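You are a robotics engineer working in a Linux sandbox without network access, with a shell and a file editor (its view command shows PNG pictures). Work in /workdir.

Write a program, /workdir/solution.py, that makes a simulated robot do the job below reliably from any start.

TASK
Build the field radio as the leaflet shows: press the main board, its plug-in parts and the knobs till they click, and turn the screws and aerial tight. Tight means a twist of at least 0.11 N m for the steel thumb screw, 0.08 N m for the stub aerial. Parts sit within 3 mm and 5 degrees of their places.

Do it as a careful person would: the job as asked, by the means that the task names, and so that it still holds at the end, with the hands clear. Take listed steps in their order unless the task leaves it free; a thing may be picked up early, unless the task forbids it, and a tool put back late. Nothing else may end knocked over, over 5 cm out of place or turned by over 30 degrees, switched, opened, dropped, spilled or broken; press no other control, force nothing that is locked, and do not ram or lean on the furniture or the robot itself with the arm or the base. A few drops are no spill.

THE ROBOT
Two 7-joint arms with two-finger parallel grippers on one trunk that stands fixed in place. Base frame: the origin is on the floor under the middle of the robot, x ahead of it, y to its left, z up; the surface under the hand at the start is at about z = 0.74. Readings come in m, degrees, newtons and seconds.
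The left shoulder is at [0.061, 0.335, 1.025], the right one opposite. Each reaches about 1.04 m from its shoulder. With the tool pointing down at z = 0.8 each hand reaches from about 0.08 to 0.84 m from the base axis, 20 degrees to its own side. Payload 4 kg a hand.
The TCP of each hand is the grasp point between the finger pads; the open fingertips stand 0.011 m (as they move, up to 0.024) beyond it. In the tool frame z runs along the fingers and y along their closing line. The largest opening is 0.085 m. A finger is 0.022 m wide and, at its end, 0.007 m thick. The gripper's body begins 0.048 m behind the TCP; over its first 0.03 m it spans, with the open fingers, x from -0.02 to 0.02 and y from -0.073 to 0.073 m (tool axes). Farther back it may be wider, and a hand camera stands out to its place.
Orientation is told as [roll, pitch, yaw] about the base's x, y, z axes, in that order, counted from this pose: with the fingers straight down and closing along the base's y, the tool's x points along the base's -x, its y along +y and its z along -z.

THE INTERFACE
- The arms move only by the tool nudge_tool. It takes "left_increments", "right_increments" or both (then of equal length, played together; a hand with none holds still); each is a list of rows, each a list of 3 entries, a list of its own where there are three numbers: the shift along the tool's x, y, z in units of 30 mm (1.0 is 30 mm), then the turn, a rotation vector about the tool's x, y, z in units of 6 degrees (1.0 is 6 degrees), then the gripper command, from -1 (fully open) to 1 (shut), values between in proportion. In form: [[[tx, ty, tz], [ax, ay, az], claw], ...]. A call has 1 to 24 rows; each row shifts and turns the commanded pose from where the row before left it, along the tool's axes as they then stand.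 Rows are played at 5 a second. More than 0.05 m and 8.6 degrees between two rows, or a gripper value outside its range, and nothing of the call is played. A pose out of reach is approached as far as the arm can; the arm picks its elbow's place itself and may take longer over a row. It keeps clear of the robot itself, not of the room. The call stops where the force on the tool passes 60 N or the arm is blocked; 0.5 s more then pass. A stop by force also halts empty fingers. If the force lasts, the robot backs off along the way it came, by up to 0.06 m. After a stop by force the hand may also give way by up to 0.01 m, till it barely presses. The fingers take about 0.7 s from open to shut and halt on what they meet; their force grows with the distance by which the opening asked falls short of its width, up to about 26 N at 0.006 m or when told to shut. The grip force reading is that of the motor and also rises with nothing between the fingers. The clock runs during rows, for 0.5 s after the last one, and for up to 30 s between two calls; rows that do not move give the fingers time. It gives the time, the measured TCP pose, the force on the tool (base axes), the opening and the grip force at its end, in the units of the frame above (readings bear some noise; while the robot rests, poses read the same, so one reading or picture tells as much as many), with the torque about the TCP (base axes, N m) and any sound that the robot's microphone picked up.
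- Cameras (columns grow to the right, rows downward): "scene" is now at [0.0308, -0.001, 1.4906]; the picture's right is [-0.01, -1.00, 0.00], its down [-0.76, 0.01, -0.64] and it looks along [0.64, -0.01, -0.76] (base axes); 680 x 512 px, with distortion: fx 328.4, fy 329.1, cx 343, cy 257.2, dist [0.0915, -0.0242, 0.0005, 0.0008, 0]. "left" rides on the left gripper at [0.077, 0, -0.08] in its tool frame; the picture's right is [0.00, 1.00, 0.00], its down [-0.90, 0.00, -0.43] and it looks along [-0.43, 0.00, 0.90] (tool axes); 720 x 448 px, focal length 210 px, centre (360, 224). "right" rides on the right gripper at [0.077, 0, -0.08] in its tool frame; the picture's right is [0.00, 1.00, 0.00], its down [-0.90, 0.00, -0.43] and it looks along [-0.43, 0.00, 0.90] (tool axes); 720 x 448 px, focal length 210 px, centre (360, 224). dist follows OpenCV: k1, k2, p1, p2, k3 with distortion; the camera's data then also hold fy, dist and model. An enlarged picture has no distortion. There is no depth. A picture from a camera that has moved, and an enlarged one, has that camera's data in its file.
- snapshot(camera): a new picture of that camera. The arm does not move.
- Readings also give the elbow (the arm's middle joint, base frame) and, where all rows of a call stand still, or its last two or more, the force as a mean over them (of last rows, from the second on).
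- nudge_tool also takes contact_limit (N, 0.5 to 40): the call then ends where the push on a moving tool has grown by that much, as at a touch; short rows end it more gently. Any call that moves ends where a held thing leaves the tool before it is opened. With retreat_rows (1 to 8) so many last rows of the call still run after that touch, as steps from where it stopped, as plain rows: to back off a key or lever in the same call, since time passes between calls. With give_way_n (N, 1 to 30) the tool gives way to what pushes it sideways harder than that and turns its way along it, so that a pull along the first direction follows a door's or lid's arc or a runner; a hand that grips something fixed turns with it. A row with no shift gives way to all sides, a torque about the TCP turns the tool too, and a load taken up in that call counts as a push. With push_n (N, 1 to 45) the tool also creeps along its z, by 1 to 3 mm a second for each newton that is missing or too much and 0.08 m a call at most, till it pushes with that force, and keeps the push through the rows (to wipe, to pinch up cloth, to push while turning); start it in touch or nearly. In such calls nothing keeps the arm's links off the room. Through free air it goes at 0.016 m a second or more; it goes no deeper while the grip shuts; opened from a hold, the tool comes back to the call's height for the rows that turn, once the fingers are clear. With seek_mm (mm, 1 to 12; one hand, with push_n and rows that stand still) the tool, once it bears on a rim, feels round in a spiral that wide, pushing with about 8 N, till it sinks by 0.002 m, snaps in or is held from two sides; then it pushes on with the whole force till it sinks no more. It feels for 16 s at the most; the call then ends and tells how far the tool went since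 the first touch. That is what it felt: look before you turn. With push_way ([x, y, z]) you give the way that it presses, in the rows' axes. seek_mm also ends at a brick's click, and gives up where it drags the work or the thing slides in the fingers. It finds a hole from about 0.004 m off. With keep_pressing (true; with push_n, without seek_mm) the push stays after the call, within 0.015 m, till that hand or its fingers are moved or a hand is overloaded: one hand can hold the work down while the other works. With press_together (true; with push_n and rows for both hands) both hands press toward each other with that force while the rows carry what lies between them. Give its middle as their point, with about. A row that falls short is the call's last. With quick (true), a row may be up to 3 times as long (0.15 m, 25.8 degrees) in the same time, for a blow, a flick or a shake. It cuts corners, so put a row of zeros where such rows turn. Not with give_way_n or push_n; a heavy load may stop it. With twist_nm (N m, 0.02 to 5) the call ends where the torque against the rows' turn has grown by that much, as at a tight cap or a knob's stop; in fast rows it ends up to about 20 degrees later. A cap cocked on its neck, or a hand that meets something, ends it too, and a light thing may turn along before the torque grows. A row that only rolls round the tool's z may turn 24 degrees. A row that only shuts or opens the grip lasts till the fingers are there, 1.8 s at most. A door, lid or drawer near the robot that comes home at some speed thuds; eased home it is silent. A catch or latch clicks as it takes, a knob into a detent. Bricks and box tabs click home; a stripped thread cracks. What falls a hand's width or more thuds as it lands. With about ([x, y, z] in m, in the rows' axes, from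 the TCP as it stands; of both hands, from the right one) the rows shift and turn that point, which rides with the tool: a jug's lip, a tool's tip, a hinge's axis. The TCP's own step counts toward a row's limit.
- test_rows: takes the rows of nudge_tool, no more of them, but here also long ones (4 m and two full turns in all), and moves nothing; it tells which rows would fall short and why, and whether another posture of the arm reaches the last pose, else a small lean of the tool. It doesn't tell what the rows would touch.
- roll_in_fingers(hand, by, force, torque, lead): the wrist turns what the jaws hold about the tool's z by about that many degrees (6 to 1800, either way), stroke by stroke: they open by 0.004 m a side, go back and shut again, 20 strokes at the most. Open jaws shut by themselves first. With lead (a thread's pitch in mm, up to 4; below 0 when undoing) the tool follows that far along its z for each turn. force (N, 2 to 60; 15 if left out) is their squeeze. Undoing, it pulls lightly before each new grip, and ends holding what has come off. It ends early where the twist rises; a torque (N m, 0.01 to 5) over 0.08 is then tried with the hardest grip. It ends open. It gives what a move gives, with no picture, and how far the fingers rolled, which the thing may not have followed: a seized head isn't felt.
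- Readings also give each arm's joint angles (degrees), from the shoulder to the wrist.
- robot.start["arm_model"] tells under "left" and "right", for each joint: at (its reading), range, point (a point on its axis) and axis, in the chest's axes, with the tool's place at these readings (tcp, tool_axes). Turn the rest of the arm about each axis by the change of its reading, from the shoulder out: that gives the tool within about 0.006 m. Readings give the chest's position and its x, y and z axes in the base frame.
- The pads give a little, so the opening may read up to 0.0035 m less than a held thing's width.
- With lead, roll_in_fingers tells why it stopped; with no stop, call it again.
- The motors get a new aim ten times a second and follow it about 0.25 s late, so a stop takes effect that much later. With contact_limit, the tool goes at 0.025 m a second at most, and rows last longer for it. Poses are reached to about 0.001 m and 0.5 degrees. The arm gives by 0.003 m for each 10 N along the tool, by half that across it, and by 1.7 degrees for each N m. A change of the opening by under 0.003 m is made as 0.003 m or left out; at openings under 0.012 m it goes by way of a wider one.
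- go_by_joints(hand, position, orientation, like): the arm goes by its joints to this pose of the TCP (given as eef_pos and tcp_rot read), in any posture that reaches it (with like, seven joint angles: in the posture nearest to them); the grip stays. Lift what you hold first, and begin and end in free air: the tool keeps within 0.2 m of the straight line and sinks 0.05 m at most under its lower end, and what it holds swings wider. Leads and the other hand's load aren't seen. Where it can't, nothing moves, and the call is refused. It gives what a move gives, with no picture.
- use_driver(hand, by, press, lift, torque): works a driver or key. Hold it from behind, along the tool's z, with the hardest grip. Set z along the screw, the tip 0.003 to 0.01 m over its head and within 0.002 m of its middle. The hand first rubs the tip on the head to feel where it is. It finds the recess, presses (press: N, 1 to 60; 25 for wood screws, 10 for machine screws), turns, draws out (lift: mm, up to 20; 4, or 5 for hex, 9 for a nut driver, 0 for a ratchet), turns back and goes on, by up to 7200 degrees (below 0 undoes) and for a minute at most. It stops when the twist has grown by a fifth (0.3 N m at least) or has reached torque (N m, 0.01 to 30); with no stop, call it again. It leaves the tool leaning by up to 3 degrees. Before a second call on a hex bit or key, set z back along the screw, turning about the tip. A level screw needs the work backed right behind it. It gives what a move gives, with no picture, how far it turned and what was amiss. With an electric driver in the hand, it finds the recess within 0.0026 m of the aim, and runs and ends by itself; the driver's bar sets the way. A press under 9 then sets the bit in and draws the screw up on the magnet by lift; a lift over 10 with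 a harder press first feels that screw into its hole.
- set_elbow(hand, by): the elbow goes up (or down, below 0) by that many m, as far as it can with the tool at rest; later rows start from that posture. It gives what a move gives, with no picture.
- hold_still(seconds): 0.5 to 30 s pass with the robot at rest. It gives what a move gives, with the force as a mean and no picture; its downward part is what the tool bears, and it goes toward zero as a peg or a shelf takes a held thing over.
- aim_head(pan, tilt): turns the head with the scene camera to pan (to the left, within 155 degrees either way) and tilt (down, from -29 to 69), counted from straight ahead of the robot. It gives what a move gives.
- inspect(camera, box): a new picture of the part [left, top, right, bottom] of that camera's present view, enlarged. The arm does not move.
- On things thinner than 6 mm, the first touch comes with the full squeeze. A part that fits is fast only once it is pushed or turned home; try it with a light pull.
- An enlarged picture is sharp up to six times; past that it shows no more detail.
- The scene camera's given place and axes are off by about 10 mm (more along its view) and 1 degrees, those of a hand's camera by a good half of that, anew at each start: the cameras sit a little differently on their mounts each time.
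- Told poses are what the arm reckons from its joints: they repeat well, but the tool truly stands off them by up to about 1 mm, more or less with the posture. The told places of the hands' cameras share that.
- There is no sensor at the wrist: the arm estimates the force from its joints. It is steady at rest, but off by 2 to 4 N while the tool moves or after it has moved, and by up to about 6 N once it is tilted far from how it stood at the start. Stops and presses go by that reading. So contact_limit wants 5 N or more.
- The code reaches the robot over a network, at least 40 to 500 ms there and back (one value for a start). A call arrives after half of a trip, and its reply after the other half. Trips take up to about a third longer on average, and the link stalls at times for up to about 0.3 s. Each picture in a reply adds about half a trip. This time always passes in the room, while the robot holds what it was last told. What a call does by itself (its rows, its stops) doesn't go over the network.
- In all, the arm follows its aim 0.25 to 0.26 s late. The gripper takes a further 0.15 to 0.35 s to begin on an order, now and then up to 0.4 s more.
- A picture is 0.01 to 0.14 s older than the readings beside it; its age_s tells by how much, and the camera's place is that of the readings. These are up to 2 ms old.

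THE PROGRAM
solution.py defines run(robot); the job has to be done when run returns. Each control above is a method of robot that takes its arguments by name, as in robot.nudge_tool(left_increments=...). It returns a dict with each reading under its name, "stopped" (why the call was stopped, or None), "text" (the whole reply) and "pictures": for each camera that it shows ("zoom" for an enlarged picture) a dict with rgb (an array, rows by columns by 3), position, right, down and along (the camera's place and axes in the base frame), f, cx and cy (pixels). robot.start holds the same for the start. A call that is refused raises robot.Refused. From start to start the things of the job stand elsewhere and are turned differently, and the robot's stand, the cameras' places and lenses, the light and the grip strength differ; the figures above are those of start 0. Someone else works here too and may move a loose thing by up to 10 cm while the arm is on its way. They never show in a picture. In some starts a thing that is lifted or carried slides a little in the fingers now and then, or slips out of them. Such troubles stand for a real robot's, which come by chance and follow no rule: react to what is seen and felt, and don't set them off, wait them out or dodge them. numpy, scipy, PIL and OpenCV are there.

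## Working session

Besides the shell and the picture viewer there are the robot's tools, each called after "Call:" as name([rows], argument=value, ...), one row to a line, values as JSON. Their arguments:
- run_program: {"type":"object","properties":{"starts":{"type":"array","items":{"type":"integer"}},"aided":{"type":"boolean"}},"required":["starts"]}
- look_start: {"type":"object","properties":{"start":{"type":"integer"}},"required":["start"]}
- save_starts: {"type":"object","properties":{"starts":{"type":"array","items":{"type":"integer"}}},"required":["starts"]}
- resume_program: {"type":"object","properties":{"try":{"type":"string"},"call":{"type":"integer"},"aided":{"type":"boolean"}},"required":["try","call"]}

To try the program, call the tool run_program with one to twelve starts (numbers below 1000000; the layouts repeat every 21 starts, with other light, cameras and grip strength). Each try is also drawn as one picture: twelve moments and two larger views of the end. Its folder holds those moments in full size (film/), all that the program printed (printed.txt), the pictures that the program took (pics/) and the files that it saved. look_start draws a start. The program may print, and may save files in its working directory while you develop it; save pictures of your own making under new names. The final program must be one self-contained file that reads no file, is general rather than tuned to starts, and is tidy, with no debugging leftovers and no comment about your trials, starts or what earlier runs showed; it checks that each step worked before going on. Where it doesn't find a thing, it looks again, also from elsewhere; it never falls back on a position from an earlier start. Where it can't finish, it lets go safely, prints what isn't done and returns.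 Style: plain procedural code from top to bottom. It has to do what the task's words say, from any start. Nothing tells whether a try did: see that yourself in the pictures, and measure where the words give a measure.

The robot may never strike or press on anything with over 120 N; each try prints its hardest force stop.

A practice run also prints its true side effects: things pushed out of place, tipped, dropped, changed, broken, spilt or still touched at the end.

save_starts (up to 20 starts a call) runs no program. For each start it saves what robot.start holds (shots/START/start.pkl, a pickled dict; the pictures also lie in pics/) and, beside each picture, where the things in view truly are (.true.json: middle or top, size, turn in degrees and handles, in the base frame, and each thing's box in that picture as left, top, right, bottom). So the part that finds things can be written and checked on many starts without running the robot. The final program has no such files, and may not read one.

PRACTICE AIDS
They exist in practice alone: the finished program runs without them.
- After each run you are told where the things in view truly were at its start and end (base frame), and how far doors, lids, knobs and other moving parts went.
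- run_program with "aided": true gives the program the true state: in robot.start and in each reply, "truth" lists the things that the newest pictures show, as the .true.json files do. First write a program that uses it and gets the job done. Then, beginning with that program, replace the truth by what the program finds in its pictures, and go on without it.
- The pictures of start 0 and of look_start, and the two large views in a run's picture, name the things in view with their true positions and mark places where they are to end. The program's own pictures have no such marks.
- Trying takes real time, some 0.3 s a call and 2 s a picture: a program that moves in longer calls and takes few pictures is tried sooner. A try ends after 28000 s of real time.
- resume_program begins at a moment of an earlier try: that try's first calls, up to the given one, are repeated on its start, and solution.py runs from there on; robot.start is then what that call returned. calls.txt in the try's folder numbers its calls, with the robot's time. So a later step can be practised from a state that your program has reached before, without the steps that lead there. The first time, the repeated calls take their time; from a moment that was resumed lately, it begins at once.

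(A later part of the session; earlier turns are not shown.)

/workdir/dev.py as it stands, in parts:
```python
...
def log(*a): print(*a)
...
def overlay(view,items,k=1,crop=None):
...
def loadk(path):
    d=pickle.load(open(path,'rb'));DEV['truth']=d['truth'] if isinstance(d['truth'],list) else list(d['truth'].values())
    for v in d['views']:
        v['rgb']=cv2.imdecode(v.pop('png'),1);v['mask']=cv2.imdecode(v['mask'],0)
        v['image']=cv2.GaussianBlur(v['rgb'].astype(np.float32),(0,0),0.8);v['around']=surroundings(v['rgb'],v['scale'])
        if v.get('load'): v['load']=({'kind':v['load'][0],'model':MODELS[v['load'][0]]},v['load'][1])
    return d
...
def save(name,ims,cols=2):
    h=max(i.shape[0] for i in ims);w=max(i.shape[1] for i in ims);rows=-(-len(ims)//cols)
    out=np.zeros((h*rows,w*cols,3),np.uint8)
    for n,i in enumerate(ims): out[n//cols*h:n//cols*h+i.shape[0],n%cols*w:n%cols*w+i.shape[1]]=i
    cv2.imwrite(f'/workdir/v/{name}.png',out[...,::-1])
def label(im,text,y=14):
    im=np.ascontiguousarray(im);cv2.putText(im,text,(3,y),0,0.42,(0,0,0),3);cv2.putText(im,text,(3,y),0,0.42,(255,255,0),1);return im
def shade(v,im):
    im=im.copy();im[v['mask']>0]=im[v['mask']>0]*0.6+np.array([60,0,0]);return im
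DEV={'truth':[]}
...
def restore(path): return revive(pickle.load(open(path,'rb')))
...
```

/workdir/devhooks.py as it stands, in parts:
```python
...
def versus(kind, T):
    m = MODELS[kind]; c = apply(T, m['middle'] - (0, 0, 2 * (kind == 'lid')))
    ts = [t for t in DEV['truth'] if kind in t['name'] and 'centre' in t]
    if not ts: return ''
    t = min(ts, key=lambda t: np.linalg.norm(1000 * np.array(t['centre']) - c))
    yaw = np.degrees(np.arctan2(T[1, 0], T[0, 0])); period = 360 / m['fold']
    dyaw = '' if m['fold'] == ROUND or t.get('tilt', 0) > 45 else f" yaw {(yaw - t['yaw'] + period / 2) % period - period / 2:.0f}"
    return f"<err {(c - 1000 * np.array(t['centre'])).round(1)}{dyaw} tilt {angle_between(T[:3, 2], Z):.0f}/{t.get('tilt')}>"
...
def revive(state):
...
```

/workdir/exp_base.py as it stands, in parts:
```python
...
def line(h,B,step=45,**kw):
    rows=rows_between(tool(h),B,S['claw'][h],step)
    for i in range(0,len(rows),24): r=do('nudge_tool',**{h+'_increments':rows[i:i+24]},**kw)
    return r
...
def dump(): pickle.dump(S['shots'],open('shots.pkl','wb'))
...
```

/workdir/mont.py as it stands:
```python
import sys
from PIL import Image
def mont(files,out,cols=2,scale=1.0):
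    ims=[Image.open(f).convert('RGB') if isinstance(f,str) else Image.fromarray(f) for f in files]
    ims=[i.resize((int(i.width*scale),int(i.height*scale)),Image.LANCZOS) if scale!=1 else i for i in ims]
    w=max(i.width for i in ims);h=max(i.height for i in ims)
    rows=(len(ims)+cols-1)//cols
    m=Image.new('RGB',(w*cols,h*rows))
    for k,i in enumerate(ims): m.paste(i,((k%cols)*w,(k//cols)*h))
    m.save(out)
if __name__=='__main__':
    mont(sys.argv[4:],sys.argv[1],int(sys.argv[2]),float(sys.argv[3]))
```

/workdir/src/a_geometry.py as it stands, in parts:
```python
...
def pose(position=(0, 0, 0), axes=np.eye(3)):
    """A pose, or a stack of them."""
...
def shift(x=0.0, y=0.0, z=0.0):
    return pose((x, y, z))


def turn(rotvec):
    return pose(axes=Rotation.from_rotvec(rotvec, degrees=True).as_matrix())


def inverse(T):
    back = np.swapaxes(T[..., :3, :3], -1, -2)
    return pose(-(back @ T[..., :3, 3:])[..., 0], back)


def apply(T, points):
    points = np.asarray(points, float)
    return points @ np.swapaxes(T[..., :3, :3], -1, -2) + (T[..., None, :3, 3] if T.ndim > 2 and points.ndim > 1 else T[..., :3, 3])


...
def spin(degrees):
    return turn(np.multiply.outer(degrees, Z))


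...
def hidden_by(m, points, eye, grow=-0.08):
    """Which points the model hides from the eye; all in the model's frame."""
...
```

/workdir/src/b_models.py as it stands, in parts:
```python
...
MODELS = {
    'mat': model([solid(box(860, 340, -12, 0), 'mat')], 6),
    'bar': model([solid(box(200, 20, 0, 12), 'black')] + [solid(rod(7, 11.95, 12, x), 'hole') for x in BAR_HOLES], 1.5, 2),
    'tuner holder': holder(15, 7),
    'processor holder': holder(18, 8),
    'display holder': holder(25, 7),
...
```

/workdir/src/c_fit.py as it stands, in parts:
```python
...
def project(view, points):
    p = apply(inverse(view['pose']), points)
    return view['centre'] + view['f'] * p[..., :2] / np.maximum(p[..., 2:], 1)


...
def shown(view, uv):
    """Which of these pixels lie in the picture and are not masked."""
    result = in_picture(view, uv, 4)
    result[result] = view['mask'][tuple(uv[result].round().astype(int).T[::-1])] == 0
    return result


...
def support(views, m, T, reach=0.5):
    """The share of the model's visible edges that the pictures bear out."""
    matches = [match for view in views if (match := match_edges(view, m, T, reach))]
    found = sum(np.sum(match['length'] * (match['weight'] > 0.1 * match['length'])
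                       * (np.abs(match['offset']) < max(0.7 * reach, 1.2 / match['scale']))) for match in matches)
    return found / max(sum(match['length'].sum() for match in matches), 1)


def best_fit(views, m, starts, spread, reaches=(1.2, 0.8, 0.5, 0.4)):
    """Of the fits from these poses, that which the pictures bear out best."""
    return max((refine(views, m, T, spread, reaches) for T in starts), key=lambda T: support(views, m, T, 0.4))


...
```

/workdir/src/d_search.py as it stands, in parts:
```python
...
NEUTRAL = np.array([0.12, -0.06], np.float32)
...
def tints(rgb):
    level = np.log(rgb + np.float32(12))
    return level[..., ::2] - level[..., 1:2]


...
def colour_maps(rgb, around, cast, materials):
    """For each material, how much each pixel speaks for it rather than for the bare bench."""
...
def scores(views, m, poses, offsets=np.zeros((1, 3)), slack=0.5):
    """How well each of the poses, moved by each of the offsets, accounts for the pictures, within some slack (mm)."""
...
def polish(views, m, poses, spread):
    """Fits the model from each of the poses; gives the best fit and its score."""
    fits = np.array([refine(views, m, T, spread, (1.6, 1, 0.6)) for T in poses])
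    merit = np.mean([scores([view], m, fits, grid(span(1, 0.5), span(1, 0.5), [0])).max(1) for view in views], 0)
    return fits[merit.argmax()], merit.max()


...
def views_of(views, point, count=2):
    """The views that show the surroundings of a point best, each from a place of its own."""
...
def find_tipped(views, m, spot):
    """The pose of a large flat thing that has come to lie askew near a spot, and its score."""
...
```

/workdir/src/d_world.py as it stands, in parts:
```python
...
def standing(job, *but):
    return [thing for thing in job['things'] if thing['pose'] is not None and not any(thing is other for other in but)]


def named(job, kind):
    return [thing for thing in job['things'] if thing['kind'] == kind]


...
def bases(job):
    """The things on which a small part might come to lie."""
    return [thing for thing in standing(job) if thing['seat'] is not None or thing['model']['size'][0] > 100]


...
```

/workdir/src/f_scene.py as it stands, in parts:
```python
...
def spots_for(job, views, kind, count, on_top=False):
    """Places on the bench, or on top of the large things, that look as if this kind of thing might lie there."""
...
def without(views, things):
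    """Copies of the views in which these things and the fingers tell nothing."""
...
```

```bash
cd /workdir; cat t71.py; sed -n '/^def find_tipped/,$p' src/d_search.py; cat > t74.py <<'E'
import sys
from dev import *
d=loadk(glob.glob(f'runs/{sys.argv[1]}/k/{sys.argv[2]}_search*')[0])
t=[t for t in DEV['truth'] if sys.argv[3] in t['name']];print(t)
p=np.array(t[0]['centre'])*1000
vs=sorted(d['views'],key=lambda v:np.linalg.norm((project(v,p)-np.array(v['rgb'].shape[1::-1])/2)/v['rgb'].shape[1::-1]))[:4]
save('a',[v['rgb'] for v in vs],2)
E
python t74.py 020_start37 0105 board
```

```text
from dev import *
import time,sys
run,n=sys.argv[1],sys.argv[2]
for f in sorted(glob.glob(f'runs/{run}/k/*'))[5:]:
    if os.path.basename(f)[:4] not in n.split(','): continue
    d=loadk(f);t=time.time()
    if 'search' in f:
        job=revive(d['state'])
        passes=[(0.6, 4, False), (0.45, 8, False), (0.55, 10, True)]
        locate(job,d['views'],passes)
        print(f,[(k,round(s),versus(k,T)) for T,s,k in job['dbg'] if T is not None],time.time()-t)
    else:
        k=int(os.path.basename(f)[:4]);job=restore(max(c for c in glob.glob(f'runs/{run}/ck/*') if int(os.path.basename(c)[:4])<k))
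        th=min([x for x in named(job,d['kind']) if x['pose'] is not None],key=lambda x:gap(x['pose'],d['before'])[0]);put(th,d['before'])
        T,merit=fit_lying(job,d['views'],th);print(f,merit,versus(d['kind'],T),time.time()-t)
        put(th,T);update_relief(job);plan_for(job,th,free_seats(job,d['kind']))
def find_tipped(views, m, spot):
    """The pose of a large flat thing that has come to lie askew near a spot, and its score."""
    tips = turn(np.r_[grid(span(12, 12), span(12, 12), [0]), 24 * np.array([X, -X])])
    poses = (pose(spot + np.outer(span(12, 12), Z))[:, None, None] @ spin(np.arange(0, 360, 6))[:, None] @ tips @ pose(-m['middle']))
    found = best_of(views[:2], m, poses.reshape(-1, 4, 4), grid(span(48, 6), span(48, 6), [0]), 5, 3, 20)
    for step in (3, 1.5):
        tips = about(turn(grid(span(3 * step, 1.5 * step), span(3 * step, 1.5 * step), span(step, step))), m['middle'])
        poses = pose(np.outer(span(2 * step, 2 * step), Z))[:, None, None] @ found[:, None] @ tips
        found = best_of(views, m, poses.reshape(-1, 4, 4), grid(span(3 * step, step), span(3 * step, step), [0]), step, 3, 2 * step)
    rolled = (found[:, None] @ about(turn(np.outer(span(10, 5), X)), m['middle'])).reshape(-1, 4, 4)
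    return polish(views, m, [best_fit(views, m, rolled, (5, 5, 8, 8, 8, 3), (3, 2, 1.2, 0.8, 0.5))], (1, 1, 1, 1, 1, 1))
[{'name': 'green main board', 'centre': [0.705, 0.18, 0.781], 'size': [0.16, 0.056, 0.01], 'yaw': -88.0, 'tilt': 14, 'foot_top_z': [0.756, 0.806]}]
```

View /workdir/v/a.png

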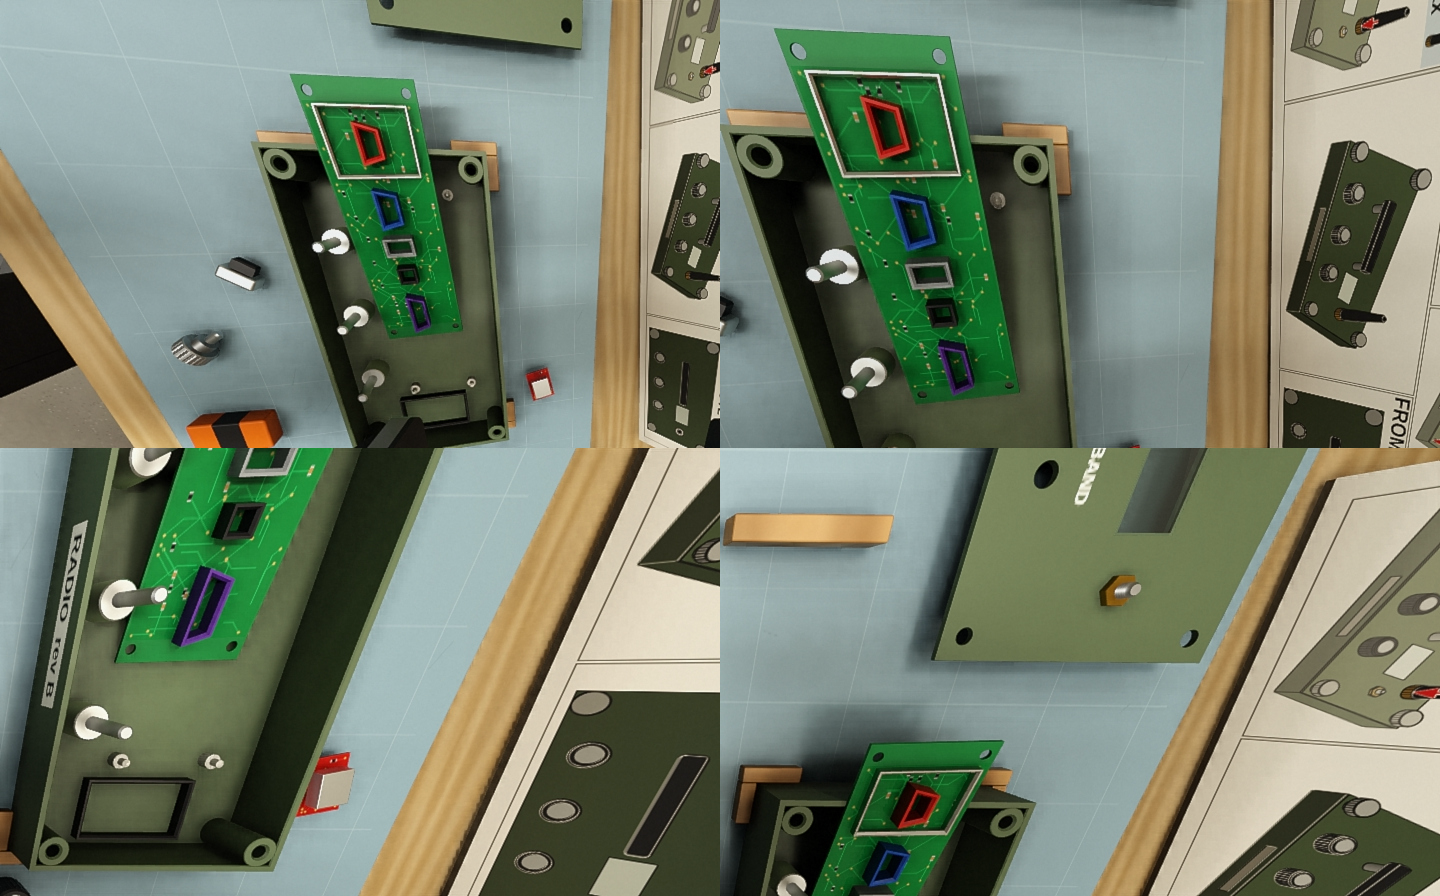

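```bash
cd /workdir; export OMP_NUM_THREADS=1 OPENBLAS_NUM_THREADS=1; python t71.py 020_start37 0105,0161 2>&1 | cut -c1-900
```

```text
runs/020_start37/k/0105_search_board.pkl [('board', 25, '<err [-52.   46.2  18.9] yaw 93 tilt 17/14>'), ('board', 25, '<err [-52.   46.2  18.9] yaw 93 tilt 17/14>'), ('board', -87, '<err [-49.1  -1.2  -4.3] yaw -178 tilt 30/14>')] 15.127630710601807
runs/020_start37/k/0161_search_board.pkl [('board', -92, '<err [ 2.6 -1.5  7.8] yaw -177 tilt 1/14>')] 11.28234076499939
```

```bash
cd /workdir; sed -n '/^def scores/,/^def find_tipped/p' src/d_search.py; cat src/d_world.py; cat t70.py
```

```text
def scores(views, m, poses, offsets=np.zeros((1, 3)), slack=0.5):
    """How well each of the poses, moved by each of the offsets, accounts for the pictures, within some slack (mm)."""
    total = np.zeros((len(poses), len(offsets)), np.float32)
    middle = apply(poses, m['middle']).mean(0)
    for view in views:
        zoom = min(1.0, max(2.0 if m['ribbed'].any() else 1.0, 1 / slack) / scale_at(view, middle))
        sights, which = np.unique((unit(apply(inverse(poses), view['pose'][:3, 3]) - m['middle']) @ SIGHTS.T).argmax(1), return_inverse=True)
        points, ways, layers, weights = (np.array(a)[which] for a in zip(*(aspect(m, sight) for sight in sights)))
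        uv = project(view, apply(poses, points))
        along = project(view, apply(poses, points + ways)) - uv
        layers = layers + np.round(np.arctan2(along[..., 1], along[..., 0]) / np.pi * BINS).astype(int) % BINS
        moves = np.round((project(view, middle + offsets) - project(view, middle)) * zoom).astype(int)
        margin = (np.abs(moves).max() + 8) / zoom
        uv = uv.clip(-margin, np.add(view['mask'].shape[::-1], margin))
        corner = np.floor(uv.min((0, 1)) - margin)
        w, h = size = np.ceil((uv.max((0, 1)) + margin - corner) * zoom).astype(int)
        rgb, around, telling = window(view, corner, size, zoom)
        scale = zoom * scale_at(view, middle)
        width = 2 * round(slack * scale) + 1
        colours = colour_maps(rgb, around, view['cast'], np.unique(m['materials']))
        halo = -np.max(colours, 0).clip(0)
        maps = (np.array(edge_maps(rgb, width) + [halo, dot_map(rgb, scale, width)] + colours, np.float32) * telling).ravel()
        u, v = np.moveaxis(((uv - corner + 0.5) * zoom).astype(int), -1, 0)
        cells = (layers * h + v) * w + u
        steps, which = np.unique(moves @ (1, w), return_inverse=True)
        total += np.stack([np.einsum('ij,ij->i', maps.take(cells + step), weights) for step in steps], 1)[:, which]
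    return total / len(views) * (1 - 0.15 * oddness(m, poses))[:, None]


def apart(m, A, poses):
    """How far a model's corners lie apart at two poses, on average, after allowing for its symmetry."""
    points = m['corners'][::1 + len(m['corners']) // 12]
    twins = apply(A @ spin(np.arange(m['fold']) * 360 / m['fold']), points)
    return np.linalg.norm(apply(poses, points)[..., None, :, :] - twins, axis=-1).mean(-1).min(-1)


def best_of(views, m, poses, offsets, slack, count, distinct):
    """The best few poses of a search, no two of them alike."""
    table = scores(views, m, poses, offsets, slack)
    i, j = np.unravel_index(np.argsort(-table, axis=None)[:60 * count], table.shape)
    found, kept = pose(offsets[j]) @ poses[i], []
    while len(found) and len(kept) < count:
        kept.append(found[0])
        found = found[apart(m, found[0], found) > distinct]
    return np.array(kept)


def polish(views, m, poses, spread):
    """Fits the model from each of the poses; gives the best fit and its score."""
    fits = np.array([refine(views, m, T, spread, (1.6, 1, 0.6)) for T in poses])
    merit = np.mean([scores([view], m, fits, grid(span(1, 0.5), span(1, 0.5), [0])).max(1) for view in views], 0)
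    return fits[merit.argmax()], merit.max()


def laid_down(m, ups, step):
    """The model with each of these directions pointing up, turned in steps, its middle over the origin and its lowest point on z = 0."""
    poses = (spin(np.arange(0, 360, step))[:, None] @ swing(ups, Z) @ pose(-m['middle'])).reshape(-1, 4, 4)
    return pose(-np.outer(apply(poses, m['corners'])[..., 2].min(1), Z)) @ poses


def attitudes(m, upright=False):
    """Every way the model may lie, evenly spaced."""
    ups = grid(*[range(-2, 3)] * 3)
    ups = unit(ups[(np.abs(ups).max(1) == 2) & (np.degrees(np.arctan2(ups[:, 1], ups[:, 0])) % 360 < 360 / m['fold'])])
    if m['fold'] == ROUND:
        ups = apply(turn(np.outer(np.arange(0, 181, 15), Y)), Z)
    return laid_down(m, Z[None] if upright else ups, 15 if m['size'][0] < 100 else 3)


def views_of(views, point, count=2):
    """The views that show the surroundings of a point best, each from a place of its own."""
    def worth(view):
        return shown(view, project(view, point + grid(span(16, 8), span(16, 8), [0]))).sum() * scale_at(view, point) ** 0.1

    chosen = []
    for view in sorted(views, key=worth, reverse=True):
        if worth(view) > 8 and all(gap(view['pose'], other['pose'])[0] > 5 for other in chosen):
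            chosen.append(view)
    return chosen[:count]


def plan_view(views, material, height, lowest=-1.5, cell=2.0):
    """From above: how much each place at this height looks like a material; 0 where it wasn't seen."""
    corner, size = PLAN_CORNER, (PLAN_SIZE[0] // 2, PLAN_SIZE[1] // 2)
    total, seen = np.zeros((2, *size), np.float32)
    ground = np.array([(0, 0), (0, 100), (100, 0), (100, 100)], np.float32)
    for view in views:
        if 'colours' not in view:
            zoom = min(1.0, 0.8 / view['scale'])
            rgb, around, _ = window(view, (0, 0), np.round(np.multiply(view['mask'].shape[::-1], zoom)).astype(int), zoom)
            view['colours'] = dict(zip(MATERIALS, np.float16(colour_maps(rgb, around, view['cast'], MATERIALS))))
            view['colours']['corners'] = corner_map(rgb)
        likely = cv2.resize(np.float32(view['colours'][material]).clip(lowest), view['mask'].shape[::-1])
        near = view['pose'][:3, 3] + view['pose'][:3, 2] * 100
        spots = ground + np.float32((near[:2] - corner) / cell - 50)
        uv = project(view, np.c_[corner + cell * spots, np.full(4, height)])
        to_plan = cv2.getPerspectiveTransform(np.float32(uv), spots[:, ::-1].copy())
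        telling = np.float32(view['mask'] == 0)
        total += cv2.warpPerspective(likely * telling, to_plan, size[::-1])
        seen += cv2.warpPerspective(telling, to_plan, size[::-1])
    return total / np.maximum(seen, 1)


def peaks(plan, width, count, least=0.1):
    """The cells where a plan, evened out over some width, is highest."""
    even = cv2.GaussianBlur(plan.clip(0), (0, 0), width / 3)
    top = np.argwhere((even == cv2.dilate(even, np.ones((int(width) | 1,) * 2, np.uint8))) & (even > least))
    return top[np.argsort(-even[tuple(top.T)])[:count]]


def home_in(views, m, T, reach):
    """The pose of a large upright thing that stands within reach (mm) of T, and its score."""
    for step in (reach / 7, max(1.0, reach / 20), 1.0):
        ray = unit(T[:3, 3] - views[0]['pose'][:3, 3])
        poses = (pose(np.outer(span(min(8 * step, 20), min(2 * step, 5)), ray))[:, None] @ T @ spin(span(1.8 * step, 0.6 * step))).reshape(-1, 4, 4)
        found = best_of(views, m, poses, grid(span(7 * step, step), span(7 * step, step), [0]), step, 4, 2)
        T = found[0]
    return polish(views, m, found, (3, 3, 5, 2, 2, 2))


def find_tipped(views, m, spot):


# ---------------------------------------------------------------- the relief: how high things stand, per square mm

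TABLE = 740
PLAN_CORNER = np.array([250, -800])
PLAN_SIZE = (850, 1750)


def cells_of(points):
    cell = (np.asarray(points)[..., :2] - PLAN_CORNER + 0.5).astype(int)
    return cell[..., 0].clip(0, PLAN_SIZE[0] - 1), cell[..., 1].clip(0, PLAN_SIZE[1] - 1)


def clearance(relief, points):
    """How far the lowest of the points stays above the relief."""
    return (points[..., 2] - relief[cells_of(points)]).min(-1)


def upright_crossing(planes, xy):
    """The heights between which plumb lines run inside a convex shape."""
    slope = np.where(np.abs(planes[:, 2]) < 1e-6, 1e-6, planes[:, 2])
    z = -(xy @ planes[:, :2].T + planes[:, 3]) / slope
    return np.where(slope < 0, z, -np.inf).max(1), np.where(slope > 0, z, np.inf).min(1)


def imprint(m, T):
    """The cells under a model, with the height of its top over each."""
    parts = []
    for s, (outer, inner, _, _) in zip(m['solids'], m['shapes']):
        corners = apply(T, s['hull'].points)[:, :2]
        xy = grid(*(np.arange(np.floor(low), high + 1) for low, high in zip(corners.min(0), corners.max(0))))
        bottom, top = upright_crossing(outer @ inverse(T) - (0, 0, 0, 0.3), xy)
        if inner is not None:
            floor, rim = upright_crossing(inner @ inverse(T) + (0, 0, 0, 0.2), xy)
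            top = np.where((floor < rim) & (rim > top - 0.7), floor - 0.6, top)
        parts.append(np.c_[xy, top][top > bottom])
    points = np.vstack(parts)
    return cells_of(points), points[:, 2].astype(np.float32) - 0.3


def new_thing(kind, T):
    thing = {'kind': kind, 'model': MODELS[kind], 'seat': None, 'clicked': False, 'fast': False, 'last seen': None,
             'plug seen': False, 'pads read': False, 'reversed': False, 'rolled': 0, 'misses': 0, 'misfits': 0, 'troubles': 0}
    put(thing, T)
    return thing


def put(thing, T):
    """Notes where a thing is; None while it is in a hand or lost."""
    thing['pose'] = T
    thing['imprint'] = None if T is None else imprint(BULK[thing['kind']], T)


def lose(thing, point):
    """Notes that a thing is no longer where it was, but may be near a point."""
    put(thing, None)
    thing.update({'last seen': point, 'seat': None, 'fast': False, 'plug seen': False})


def dismiss(job, thing):
    """Notes that a thing was mistaken for being where it is noted."""
    job['mistaken'].append((thing['kind'], middle_of(thing)))
    lose(thing, middle_of(thing))


def middle_of(thing):
    return apply(thing['pose'], thing['model']['middle'])


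def standing(job, *but):
    return [thing for thing in job['things'] if thing['pose'] is not None and not any(thing is other for other in but)]


def named(job, kind):
    return [thing for thing in job['things'] if thing['kind'] == kind]


def fitted(job):
    return [thing for thing in job['things'] if thing['seat'] is not None]


def bases(job):
    """The things on which a small part might come to lie."""
    return [thing for thing in standing(job) if thing['seat'] is not None or thing['model']['size'][0] > 100]


def relief_with(job, things):
    relief = job['ground'].copy()
    for thing in things:
        np.maximum.at(relief, *thing['imprint'])
    return relief


def relief_of(job, *but):
    return relief_with(job, standing(job, *but))


def padded(relief, by):
    return cv2.dilate(relief, cv2.getStructuringElement(cv2.MORPH_ELLIPSE, (2 * by + 1,) * 2))


def update_relief(job):
    job['padded relief'] = padded(np.maximum(relief_of(job), job['ground'] + 12), 12)
from dev import *
import time,sys
rng=np.random.default_rng(int(sys.argv[1]))
for run in sys.argv[2:]:
    job=restore(sorted(glob.glob(f'runs/{run}/ck/*'))[0]);d=loadk(glob.glob(f'runs/{run}/k/*survey*')[0])
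    for kind in ('board','lid'):
        th=named(job,kind)[0];m=th['model'];mid=middle_of(th)
        for _ in range(3):
            tilt=np.r_[rng.uniform(-25,25),rng.uniform(-16,16),0]
            W=shift(z=rng.uniform(0,25))@th['pose']@about(turn(tilt),m['middle'])@inverse(th['pose'])
            views=[{**v,'pose':W@v['pose']} for v in d['views'][4:]]
            spot=np.r_[mid[:2]+rng.uniform(-35,35,2),752+m['size'][2]/2+26]
            seen=views_of(views,spot,4);t=time.time()
            T,s=find_tipped(seen,m,spot)
            print(run,kind,tilt[:2].round(),len(seen),round(s),np.round(gap(T,W@th['pose']),1),round(time.time()-t,1),flush=True)
```

```bash
cd /workdir; export OMP_NUM_THREADS=1 OPENBLAS_NUM_THREADS=1; cat > t75.py <<'E'
from dev import *
import sys,time
m=MODELS['board']
ims=[]
for n in ('0105','0161','0213'):
    d=loadk(glob.glob(f'runs/020_start37/k/{n}_search*')[0]);job=revive(d['state'])
    for on_top in (False,True):
        views=without(d['views'],standing(job,*bases(job)*on_top))
        spots=spots_for(job,views,'board',5,on_top);print(n,on_top,[s.round() for s in spots])
    seen=views_of(views,spots[0],4)
    T0=max((shift(705,180,781)@spin(-88)@turn((0,s,0))@pose(-m['middle']) for s in (14,-14)),key=lambda T:polish(seen,m,[T],(3,3,3,3,3,3))[1])
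    T=best_fit(seen,m,[T0],(5,5,8,8,8,3),(3,2,1.2,0.8,0.5));print(len(seen),polish(seen,m,[T],(1,1,1,1,1,1))[1],support(seen,m,T),versus('board',T),[scores([v],m,T[None]).round() for v in seen])
    F,s=find_tipped(seen,m,np.r_[spots[0][:2],752+m['size'][2]/2+26]);print(s,versus('board',F))
    ims+=[shade(v,overlay(v,[(m,T),(m,F)])) for v in seen[:2]]
save('a',ims,2)
E
python t75.py
```

```text
0105 False [array([702., 254., 772.])]
0105 True [array([692., 140., 760.])]
3 143.10047608137896 0.7578797036536816 <err [ 0.7 -0.6 -0.4] yaw 0 tilt 14/14> [array([[16.]]), array([[213.]]), array([[177.]])]
-74.57229872658282 <err [-42.4  -4.2  -0.1] yaw -171 tilt 31/14>
0161 False []
0161 True [array([698., 162., 760.])]
3 102.14638657888612 0.7073448318341309 <err [ 0.6  0.1 -0.1] yaw 0 tilt 14/14> [array([[52.]]), array([[91.]]), array([[143.]])]
-143.4648561588772 <err [-38.5 -49.1 -15.9] yaw -3 tilt 33/14>
0213 False []
0213 True [array([684., 184., 760.])]
3 115.96983286964742 0.6702721510354432 <err [0.5 0.5 0.7] yaw 0 tilt 14/14> [array([[102.]]), array([[20.]]), array([[88.]])]
108.89117802254695 <err [ 0.5 -1.2  0.2] yaw 0 tilt 14/14>
```

View /workdir/v/a.png

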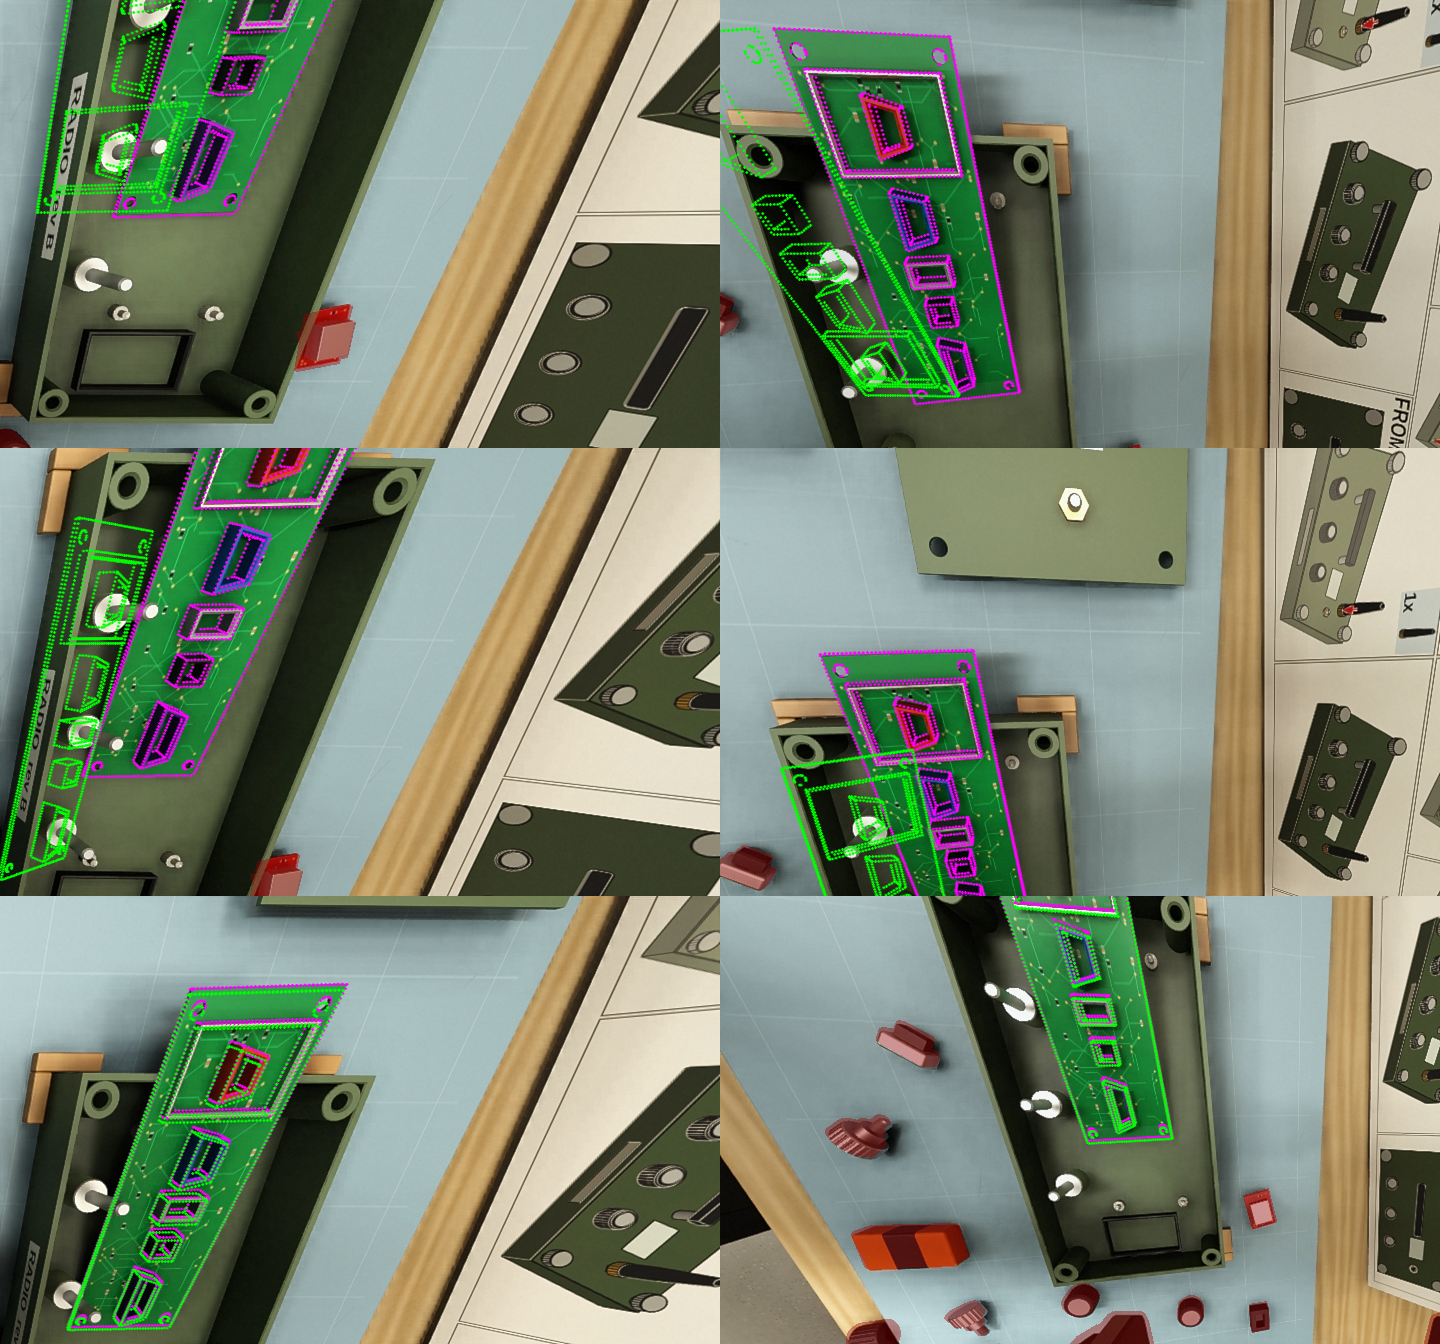

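```bash
cd /workdir; sed -n '1,/^def scores/p' src/d_search.py
```

```text
# ---------------------------------------------------------------- colours

# Log red and log blue over green, counted from the mat's; the least share of that tint that glare leaves;
# its spread; and the range of log brightness against the surroundings.
NEUTRAL = np.array([0.12, -0.06], np.float32)
COLOURS = {'mat': (0, 0, 1, 0.025, -0.9, 0.4), 'wood': (0.28, -0.37, 0.6, 0.045, -0.8, 0.5),
           'black': (0.12, -0.06, 1, 0.08, -3, -0.6), 'hole': (0.05, -0.1, 1, 0.15, -3, -0.5),
           'metal': (0.12, -0.06, 1, 0.05, -0.6, 1.5), 'steel': (0.12, -0.06, 1, 0.06, -1.3, 1.5), 'grey': (0.12, -0.06, 1, 0.06, -1, 0.5),
           'olive': (0.05, -0.33, 0.6, 0.04, -1.2, 0.3), 'screen': (0.03, -0.3, 0.3, 0.04, -0.3, 0.6),
           'green': (-0.42, -0.48, 0.3, 0.07, -0.8, 0.6), 'blue': (-0.35, 0.6, 0.3, 0.11, -1.5, 0.3),
           'purple': (0.52, 0.66, 0.3, 0.1, -1.6, 0.3), 'red': (1.3, -0.2, 0.2, 0.1, -1.4, 0.4),
           'orange': (0.76, -0.8, 0.5, 0.12, -1.2, 0.6), 'brass': (0.43, -0.85, 0.5, 0.1, -0.8, 0.7)}
MATERIALS = list(COLOURS)


def tints(rgb):
    level = np.log(rgb + np.float32(12))
    return level[..., ::2] - level[..., 1:2]


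def mat_tint(rgb, view):
    """The tint that a camera gives the pale blue mat: the commonest cool one on the bench ahead."""
    uv = project(view, grid(np.arange(500, 900, 8), span(500, 8), [TABLE])).round().astype(int)
    colours = rgb[tuple(uv[np.all((uv >= 0) & (uv < rgb.shape[1::-1]), 1)].T[::-1])]
    found, cool = tints(colours[colours.min(1) > 60]), grid(span(0.16, 0.02) - 0.12, span(0.16, 0.02))
    near = np.linalg.norm(found - cool[:, None], axis=2) < 0.035
    return np.median(found[near[near.sum(1).argmax()]], axis=0)


def surroundings(rgb, scale):
    """The brightness round each pixel."""
    small = cv2.resize(rgb.mean(2).astype(np.uint8), None, fx=0.3 / scale, fy=0.3 / scale, interpolation=cv2.INTER_AREA)
    return cv2.resize(cv2.medianBlur(cv2.copyMakeBorder(small, *[13] * 4, cv2.BORDER_REFLECT), 27)[13:-13, 13:-13], rgb.shape[1::-1])


def colour_maps(rgb, around, cast, materials):
    """For each material, how much each pixel speaks for it rather than for the bare bench."""
    tint, brightness = tints(rgb) - cast - NEUTRAL, np.log((rgb.mean(2) + 12) / (around + 12))

    def likeness(name):
        red, blue, least, spread, darkest, brightest = COLOURS[name]
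        pure = np.float32((red, blue)) - NEUTRAL
        share = np.clip(tint @ pure / (pure @ pure + 1e-9), least, 1.4)
        off = np.square(tint - share[..., None] * pure).sum(2) / spread ** 2
        return np.exp(-0.5 * (off + np.square((brightness - brightness.clip(darkest, brightest)) / 0.2)))

    bench = {name: 3 * likeness(name) for name in ('mat', 'wood')}
    maps = []
    for name in materials:
        other = sum(likely for ground, likely in bench.items() if ground != name)
        mirrored = 0.8 if name in ('metal', 'steel') else 0.2
        maps.append(np.log((likeness(name) + mirrored * other) / (other + 0.2) + 1e-6).clip(-1.5, 1.5))
    return maps


# ---------------------------------------------------------------- searching pictures for models

def sphere(count):
    z = 1 - (2 * np.arange(count) + 1) / count
    a = np.arange(count) * np.pi * (3 - np.sqrt(5))
    return np.c_[np.sqrt(1 - z ** 2) * np.cos(a), np.sqrt(1 - z ** 2) * np.sin(a), z]


SIGHTS = sphere(300)
BINS = 8


def grid(*axes):
    return np.stack(np.meshgrid(*axes, indexing='ij'), -1).reshape(-1, len(axes)).astype(float)


def span(half, step):
    return step * np.arange(-round(half / step), round(half / step) + 1)


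def spread_over(weights, count):
    return np.searchsorted(np.cumsum(weights), (np.arange(count) + 0.5) / count * np.sum(weights))


def aspect(m, sight):
    """What a model shows from one side: points, the way a line runs at each, the map that speaks for it, and its weight."""
    if sight not in m['aspects']:
        eye = m['middle'] + 270 * SIGHTS[sight]
        point, tangent = m['edges'][visible_edges(m, eye), :2].transpose(1, 0, 2)
        across = np.cross(tangent, SIGHTS[sight])
        inside = [hidden_by(m, p + 3 * (p - eye), eye) for p in (point + unit(across), point - unit(across))]
        outward = unit(across) * (1.0 * inside[1] - inside[0])[:, None]
        lengths = m['spacing'] * np.linalg.norm(across, axis=1)
        outline = lengths * (inside[0] != inside[1])
        lengths = outline + (lengths - outline) * min(1, 0.8 * outline.sum() / (np.sum(lengths - outline) + 1))
        areas = visible_faces(m, eye) * (2 * m['spacing']) ** 2
        ribs = areas * m['ribbed']
        count = int(np.clip(1.6 * m['size'].max(), 44, 300))
        i, j, k, n = spread_over(lengths, count), spread_over(ribs, 12), spread_over(outline, count // 2), spread_over(areas, count)
        colour = np.unique(m['materials'], return_inverse=True)[1]
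        parts = [(point[i], tangent[i], 0, lengths.sum() / len(i)),
                 (m['faces'][j, 0], Z, BINS, 3 * ribs.sum() / np.sqrt(areas.sum()) / len(j)),
                 (point[k] + 3 * outward[k], 0, 2 * BINS, 0.4 * outline.sum() / len(k)),
                 (m['dots'], 0, 2 * BINS + 1, 6.0 * ~hidden_by(m, m['dots'], eye) * (SIGHTS[sight, 2] > 0.3)),
                 (m['faces'][n, 0], 0, 2 * BINS + 2 + colour[n], 3 * np.sqrt(areas.sum()) / count)]
        columns = [(p, np.zeros_like(p) + way, np.zeros(len(p), int) + layer, np.zeros(len(p), np.float32) + np.float32(weight))
                   for p, way, layer, weight in parts]
        m['aspects'][sight] = [np.concatenate(column) for column in zip(*columns)]
    return m['aspects'][sight]


def blank(view, solids, T, margin=0.0):
    """Marks the pixels that these solids cover as telling nothing."""
    for s in solids:
        outline = cv2.convexHull(project(view, apply(T, s['hull'].points)).clip(-9999, 9999).round().astype(np.int32))
        cv2.fillConvexPoly(view['mask'], outline, 1)
        cv2.polylines(view['mask'], [outline], True, 1, int(2 * margin) + 1)


def scale_at(view, point):
    """Pixels per mm."""
    return view['f'] / max(apply(inverse(view['pose']), point)[2], 30)


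def edge_maps(image, width):
    """For each of some directions, how clear an edge runs within width pixels; then the same for a grain of many lines."""
    gx, gy = (cv2.Sobel(cv2.GaussianBlur(image, (0, 0), 0.6), -1, *d, scale=1 / 8) for d in ((1, 0), (0, 1)))
    xx, xy, yy = (np.einsum('ijk,ijk->ij', a, b) for a, b in ((gx, gx), (gx, gy), (gy, gy)))
    a = np.arange(BINS, dtype=np.float32)[:, None, None] * np.float32(np.pi / BINS)
    across = np.sqrt((yy * np.cos(a) ** 2 - xy * np.sin(2 * a) + xx * np.sin(a) ** 2).clip(0))
    contrast = np.square((across - np.roll(across, BINS // 2, 0)).clip(0) / (image.mean(2) + 30))
    disc = cv2.getStructuringElement(cv2.MORPH_ELLIPSE, (width, width))
    maps = [cv2.dilate(c / (c + 0.05 ** 2), disc) for c in contrast]
    grain = [cv2.blur(c / (c + 0.02 ** 2), (7, 7)) for c in contrast]
    return [e - 0.2 - 0.5 * cv2.blur(e, (3 * width + 8,) * 2) for e in maps] + [(3 * g - 0.5).clip(max=1) for g in grain]


def dot_map(image, scale, width):
    """How clear a small round spot lies within width pixels."""
    level = np.log(cv2.GaussianBlur(image.mean(2), (0, 0), 0.55 * scale) + 30)
    xx, xy, yy = (cv2.Sobel(level, -1, *d, scale=scale ** 2 / 4) for d in ((2, 0), (1, 1), (0, 2)))
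    weaker = np.square((np.abs(xx + yy) / 2 - np.hypot((xx - yy) / 2, xy)).clip(0))
    return cv2.dilate(weaker / (weaker + 0.05 ** 2), np.ones((width, width))) - 0.3


def corner_map(image):
    """Where edges of several directions meet, as they do on things but not in the wood's grain."""
    level = np.log(cv2.GaussianBlur(image, (0, 0), 0.6) + 30)
    gx, gy = (cv2.Sobel(level, -1, *d, scale=1 / 8) for d in ((1, 0), (0, 1)))
    xx, xy, yy = (cv2.GaussianBlur(np.sum(a * b, 2), (0, 0), 4) for a, b in ((gx, gx), (gx, gy), (gy, gy)))
    weaker = np.sqrt(((xx + yy) / 2 - np.hypot((xx - yy) / 2, xy)).clip(0))
    return (weaker / 0.025 - 0.5).clip(-0.5, 1.5)


def window(view, corner, size, zoom):
    """Part of a picture, made smaller: its colours, the brightness round them, and which pixels tell something."""
    layers = np.dstack([view['rgb'], view['around']])
    (left, top), (w, h) = corner, np.round(size / zoom).astype(int)
    place = np.float32([[1, 0, -left], [0, 1, -top]])
    part = cv2.resize(cv2.warpAffine(layers, place, (w, h), flags=cv2.INTER_NEAREST, borderMode=cv2.BORDER_REPLICATE),
                      tuple(size), interpolation=cv2.INTER_AREA).astype(np.float32)
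    mask = cv2.warpAffine(view['mask'], place, (w, h), flags=cv2.INTER_NEAREST, borderValue=1)
    return np.ascontiguousarray(part[..., :3]), part[..., 3], cv2.resize(mask, tuple(size)) == 0


def oddness(m, poses):
    """From 0 where a model lies in a way that is usual for it, to 1 far from any such way."""
    tilt = angle_between(poses[:, :3, 2], Z)
    return (np.abs(tilt[:, None] - m['usual']).min(1) / 45).clip(max=1)


def scores(views, m, poses, offsets=np.zeros((1, 3)), slack=0.5):
```

```bash
cd /workdir; export OMP_NUM_THREADS=1 OPENBLAS_NUM_THREADS=1; cat > t76.py <<'E'
from dev import *
m=MODELS['board']
d=loadk(glob.glob(f'runs/020_start37/k/0105_search*')[0]);job=revive(d['state'])
seen=views_of(d['views'],np.array([692,140,760.]),4);ims=[]
for v in seen[:2]:
    names=list(np.unique(m['materials']));print(names)
    c=dict(zip(names+['olive'],colour_maps(v['rgb'].astype(np.float32),v['around'].astype(np.float32),v['cast'],names+['olive'])))
    for k in ('green','olive','black','hole','metal'): ims.append(label(cv2.resize(np.dstack([np.uint8((c[k]+1.5)*85)]*3),None,fx=0.5,fy=0.5),k))
    ims.append(cv2.resize(v['rgb'],None,fx=0.5,fy=0.5))
save('a',ims,3)
E
python t76.py
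```

```text
[np.str_('black'), np.str_('blue'), np.str_('green'), np.str_('grey'), np.str_('hole'), np.str_('metal'), np.str_('purple'), np.str_('red')]
[np.str_('black'), np.str_('blue'), np.str_('green'), np.str_('grey'), np.str_('hole'), np.str_('metal'), np.str_('purple'), np.str_('red')]
```

View /workdir/v/a.png

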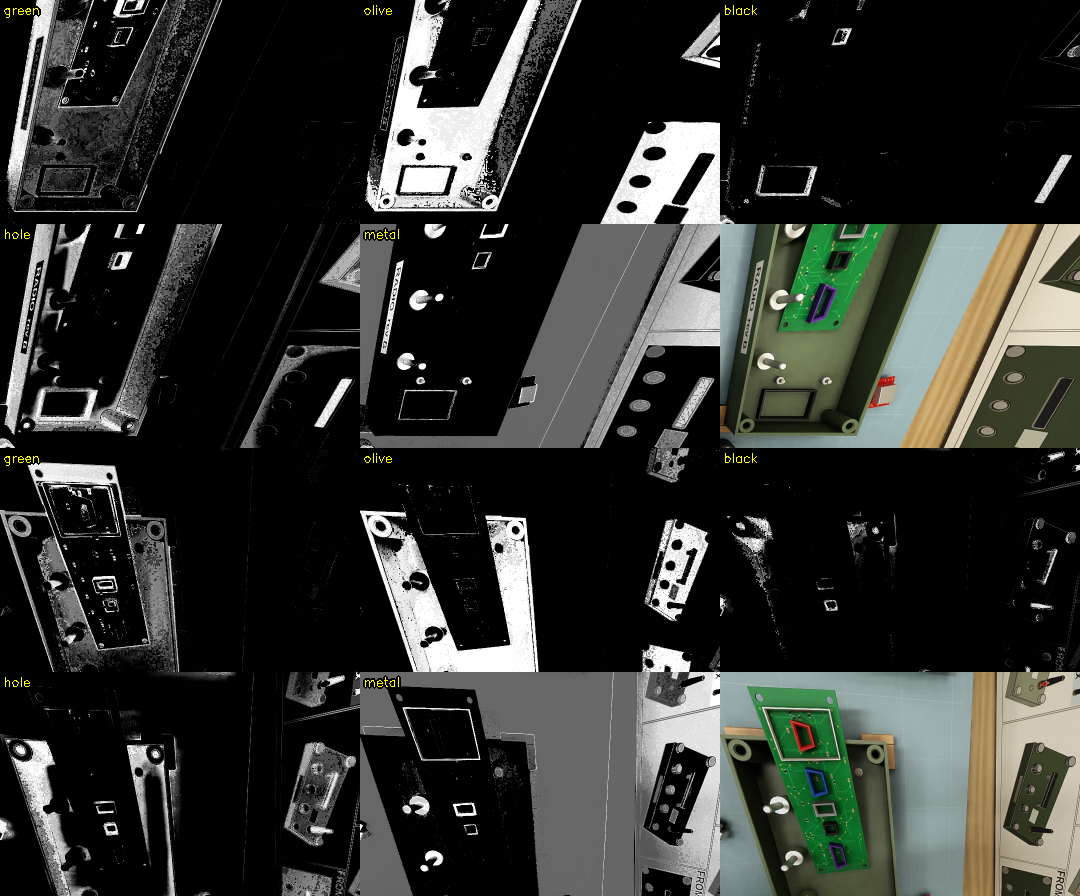

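```bash
cd /workdir; export OMP_NUM_THREADS=1 OPENBLAS_NUM_THREADS=1; cat > t77.py <<'E'
from dev import *
import sys
m=MODELS['board'];rows=[]
def sample(views,T,tag):
    g=m['faces'][(np.array(m['materials'])=='green')&(m['faces'][:,1,2]>0.9),0]
    for v in views:
        p=g[~hidden_by(m,g+0.1*Z,apply(inverse(T),v['pose'][:3,3]))];uv=project(v,apply(T,p));ok=shown(v,uv)
        if ok.sum()<100: continue
        ij=tuple(uv[ok].round().astype(int).T[::-1]);rgb=cv2.medianBlur(v['rgb'],5)[ij].astype(np.float32)
        t=tints(rgb)-v['cast'];b=np.log((rgb.mean(1)+12)/(v['around'][ij]+12))
        rows.append((tag,t,b))
for f in sorted(glob.glob('runs/0[12][0459]_*/k/*survey*')):
    run=f.split('/')[1]
    try: job=restore(sorted(glob.glob(f'runs/{run}/ck/*'))[0]);d=loadk(f)
    except Exception as e: continue
    sample(d['views'][4:],named(job,'board')[0]['pose'],run)
for n in ('0105','0161','0213'):
    d=loadk(glob.glob(f'runs/020_start37/k/{n}_search*')[0]);seen=views_of(d['views'],np.array([705,180,780.]),4)
    T0=max((shift(705,180,781)@spin(-88)@turn((0,s,0))@pose(-m['middle']) for s in (14,-14)),key=lambda T:polish(seen,m,[T],(3,3,3,3,3,3))[1])
    sample(seen,best_fit(seen,m,[T0],(5,5,8,8,8,3),(3,2,1.2,0.8,0.5)),'tip')
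im=np.full((600,900,3),255,np.uint8)
for tag,t,b in rows:
    for r,bl in t[::7]: cv2.circle(im,(int(850+r*400),int(50-bl*400)),1,(255,0,0) if tag=='tip' else (0,0,0),-1)
for r in np.arange(-2,0.1,0.5): cv2.line(im,(int(850+r*400),0),(int(850+r*400),600),(0,160,255));cv2.line(im,(0,int(50-r*400)),(900,int(50-r*400)),(0,160,255))
for s in (0.3,1,1.4):
    p=NEUTRAL+s*(np.array([-0.42,-0.48])-NEUTRAL);cv2.circle(im,(int(850+p[0]*400),int(50-p[1]*400)),28,(0,200,0),2)
save('a',[im],1);print(len(rows),np.percentile(np.concatenate([b for tag,t,b in rows if tag=='tip']),[5,50,95]),np.percentile(np.concatenate([b for tag,t,b in rows]),[5,50,95]))
pickle.dump(rows,open('/tmp/green.pkl','wb'))
E
python t77.py
```

```text
122 [-0.52 -0.06  0.25] [-0.55 -0.13  0.39]/workdir/t77.py:10: RuntimeWarning: divide by zero encountered in divide
  t=tints(rgb)-v['cast'];b=np.log((rgb.mean(1)+12)/(v['around'][ij]+12))
```

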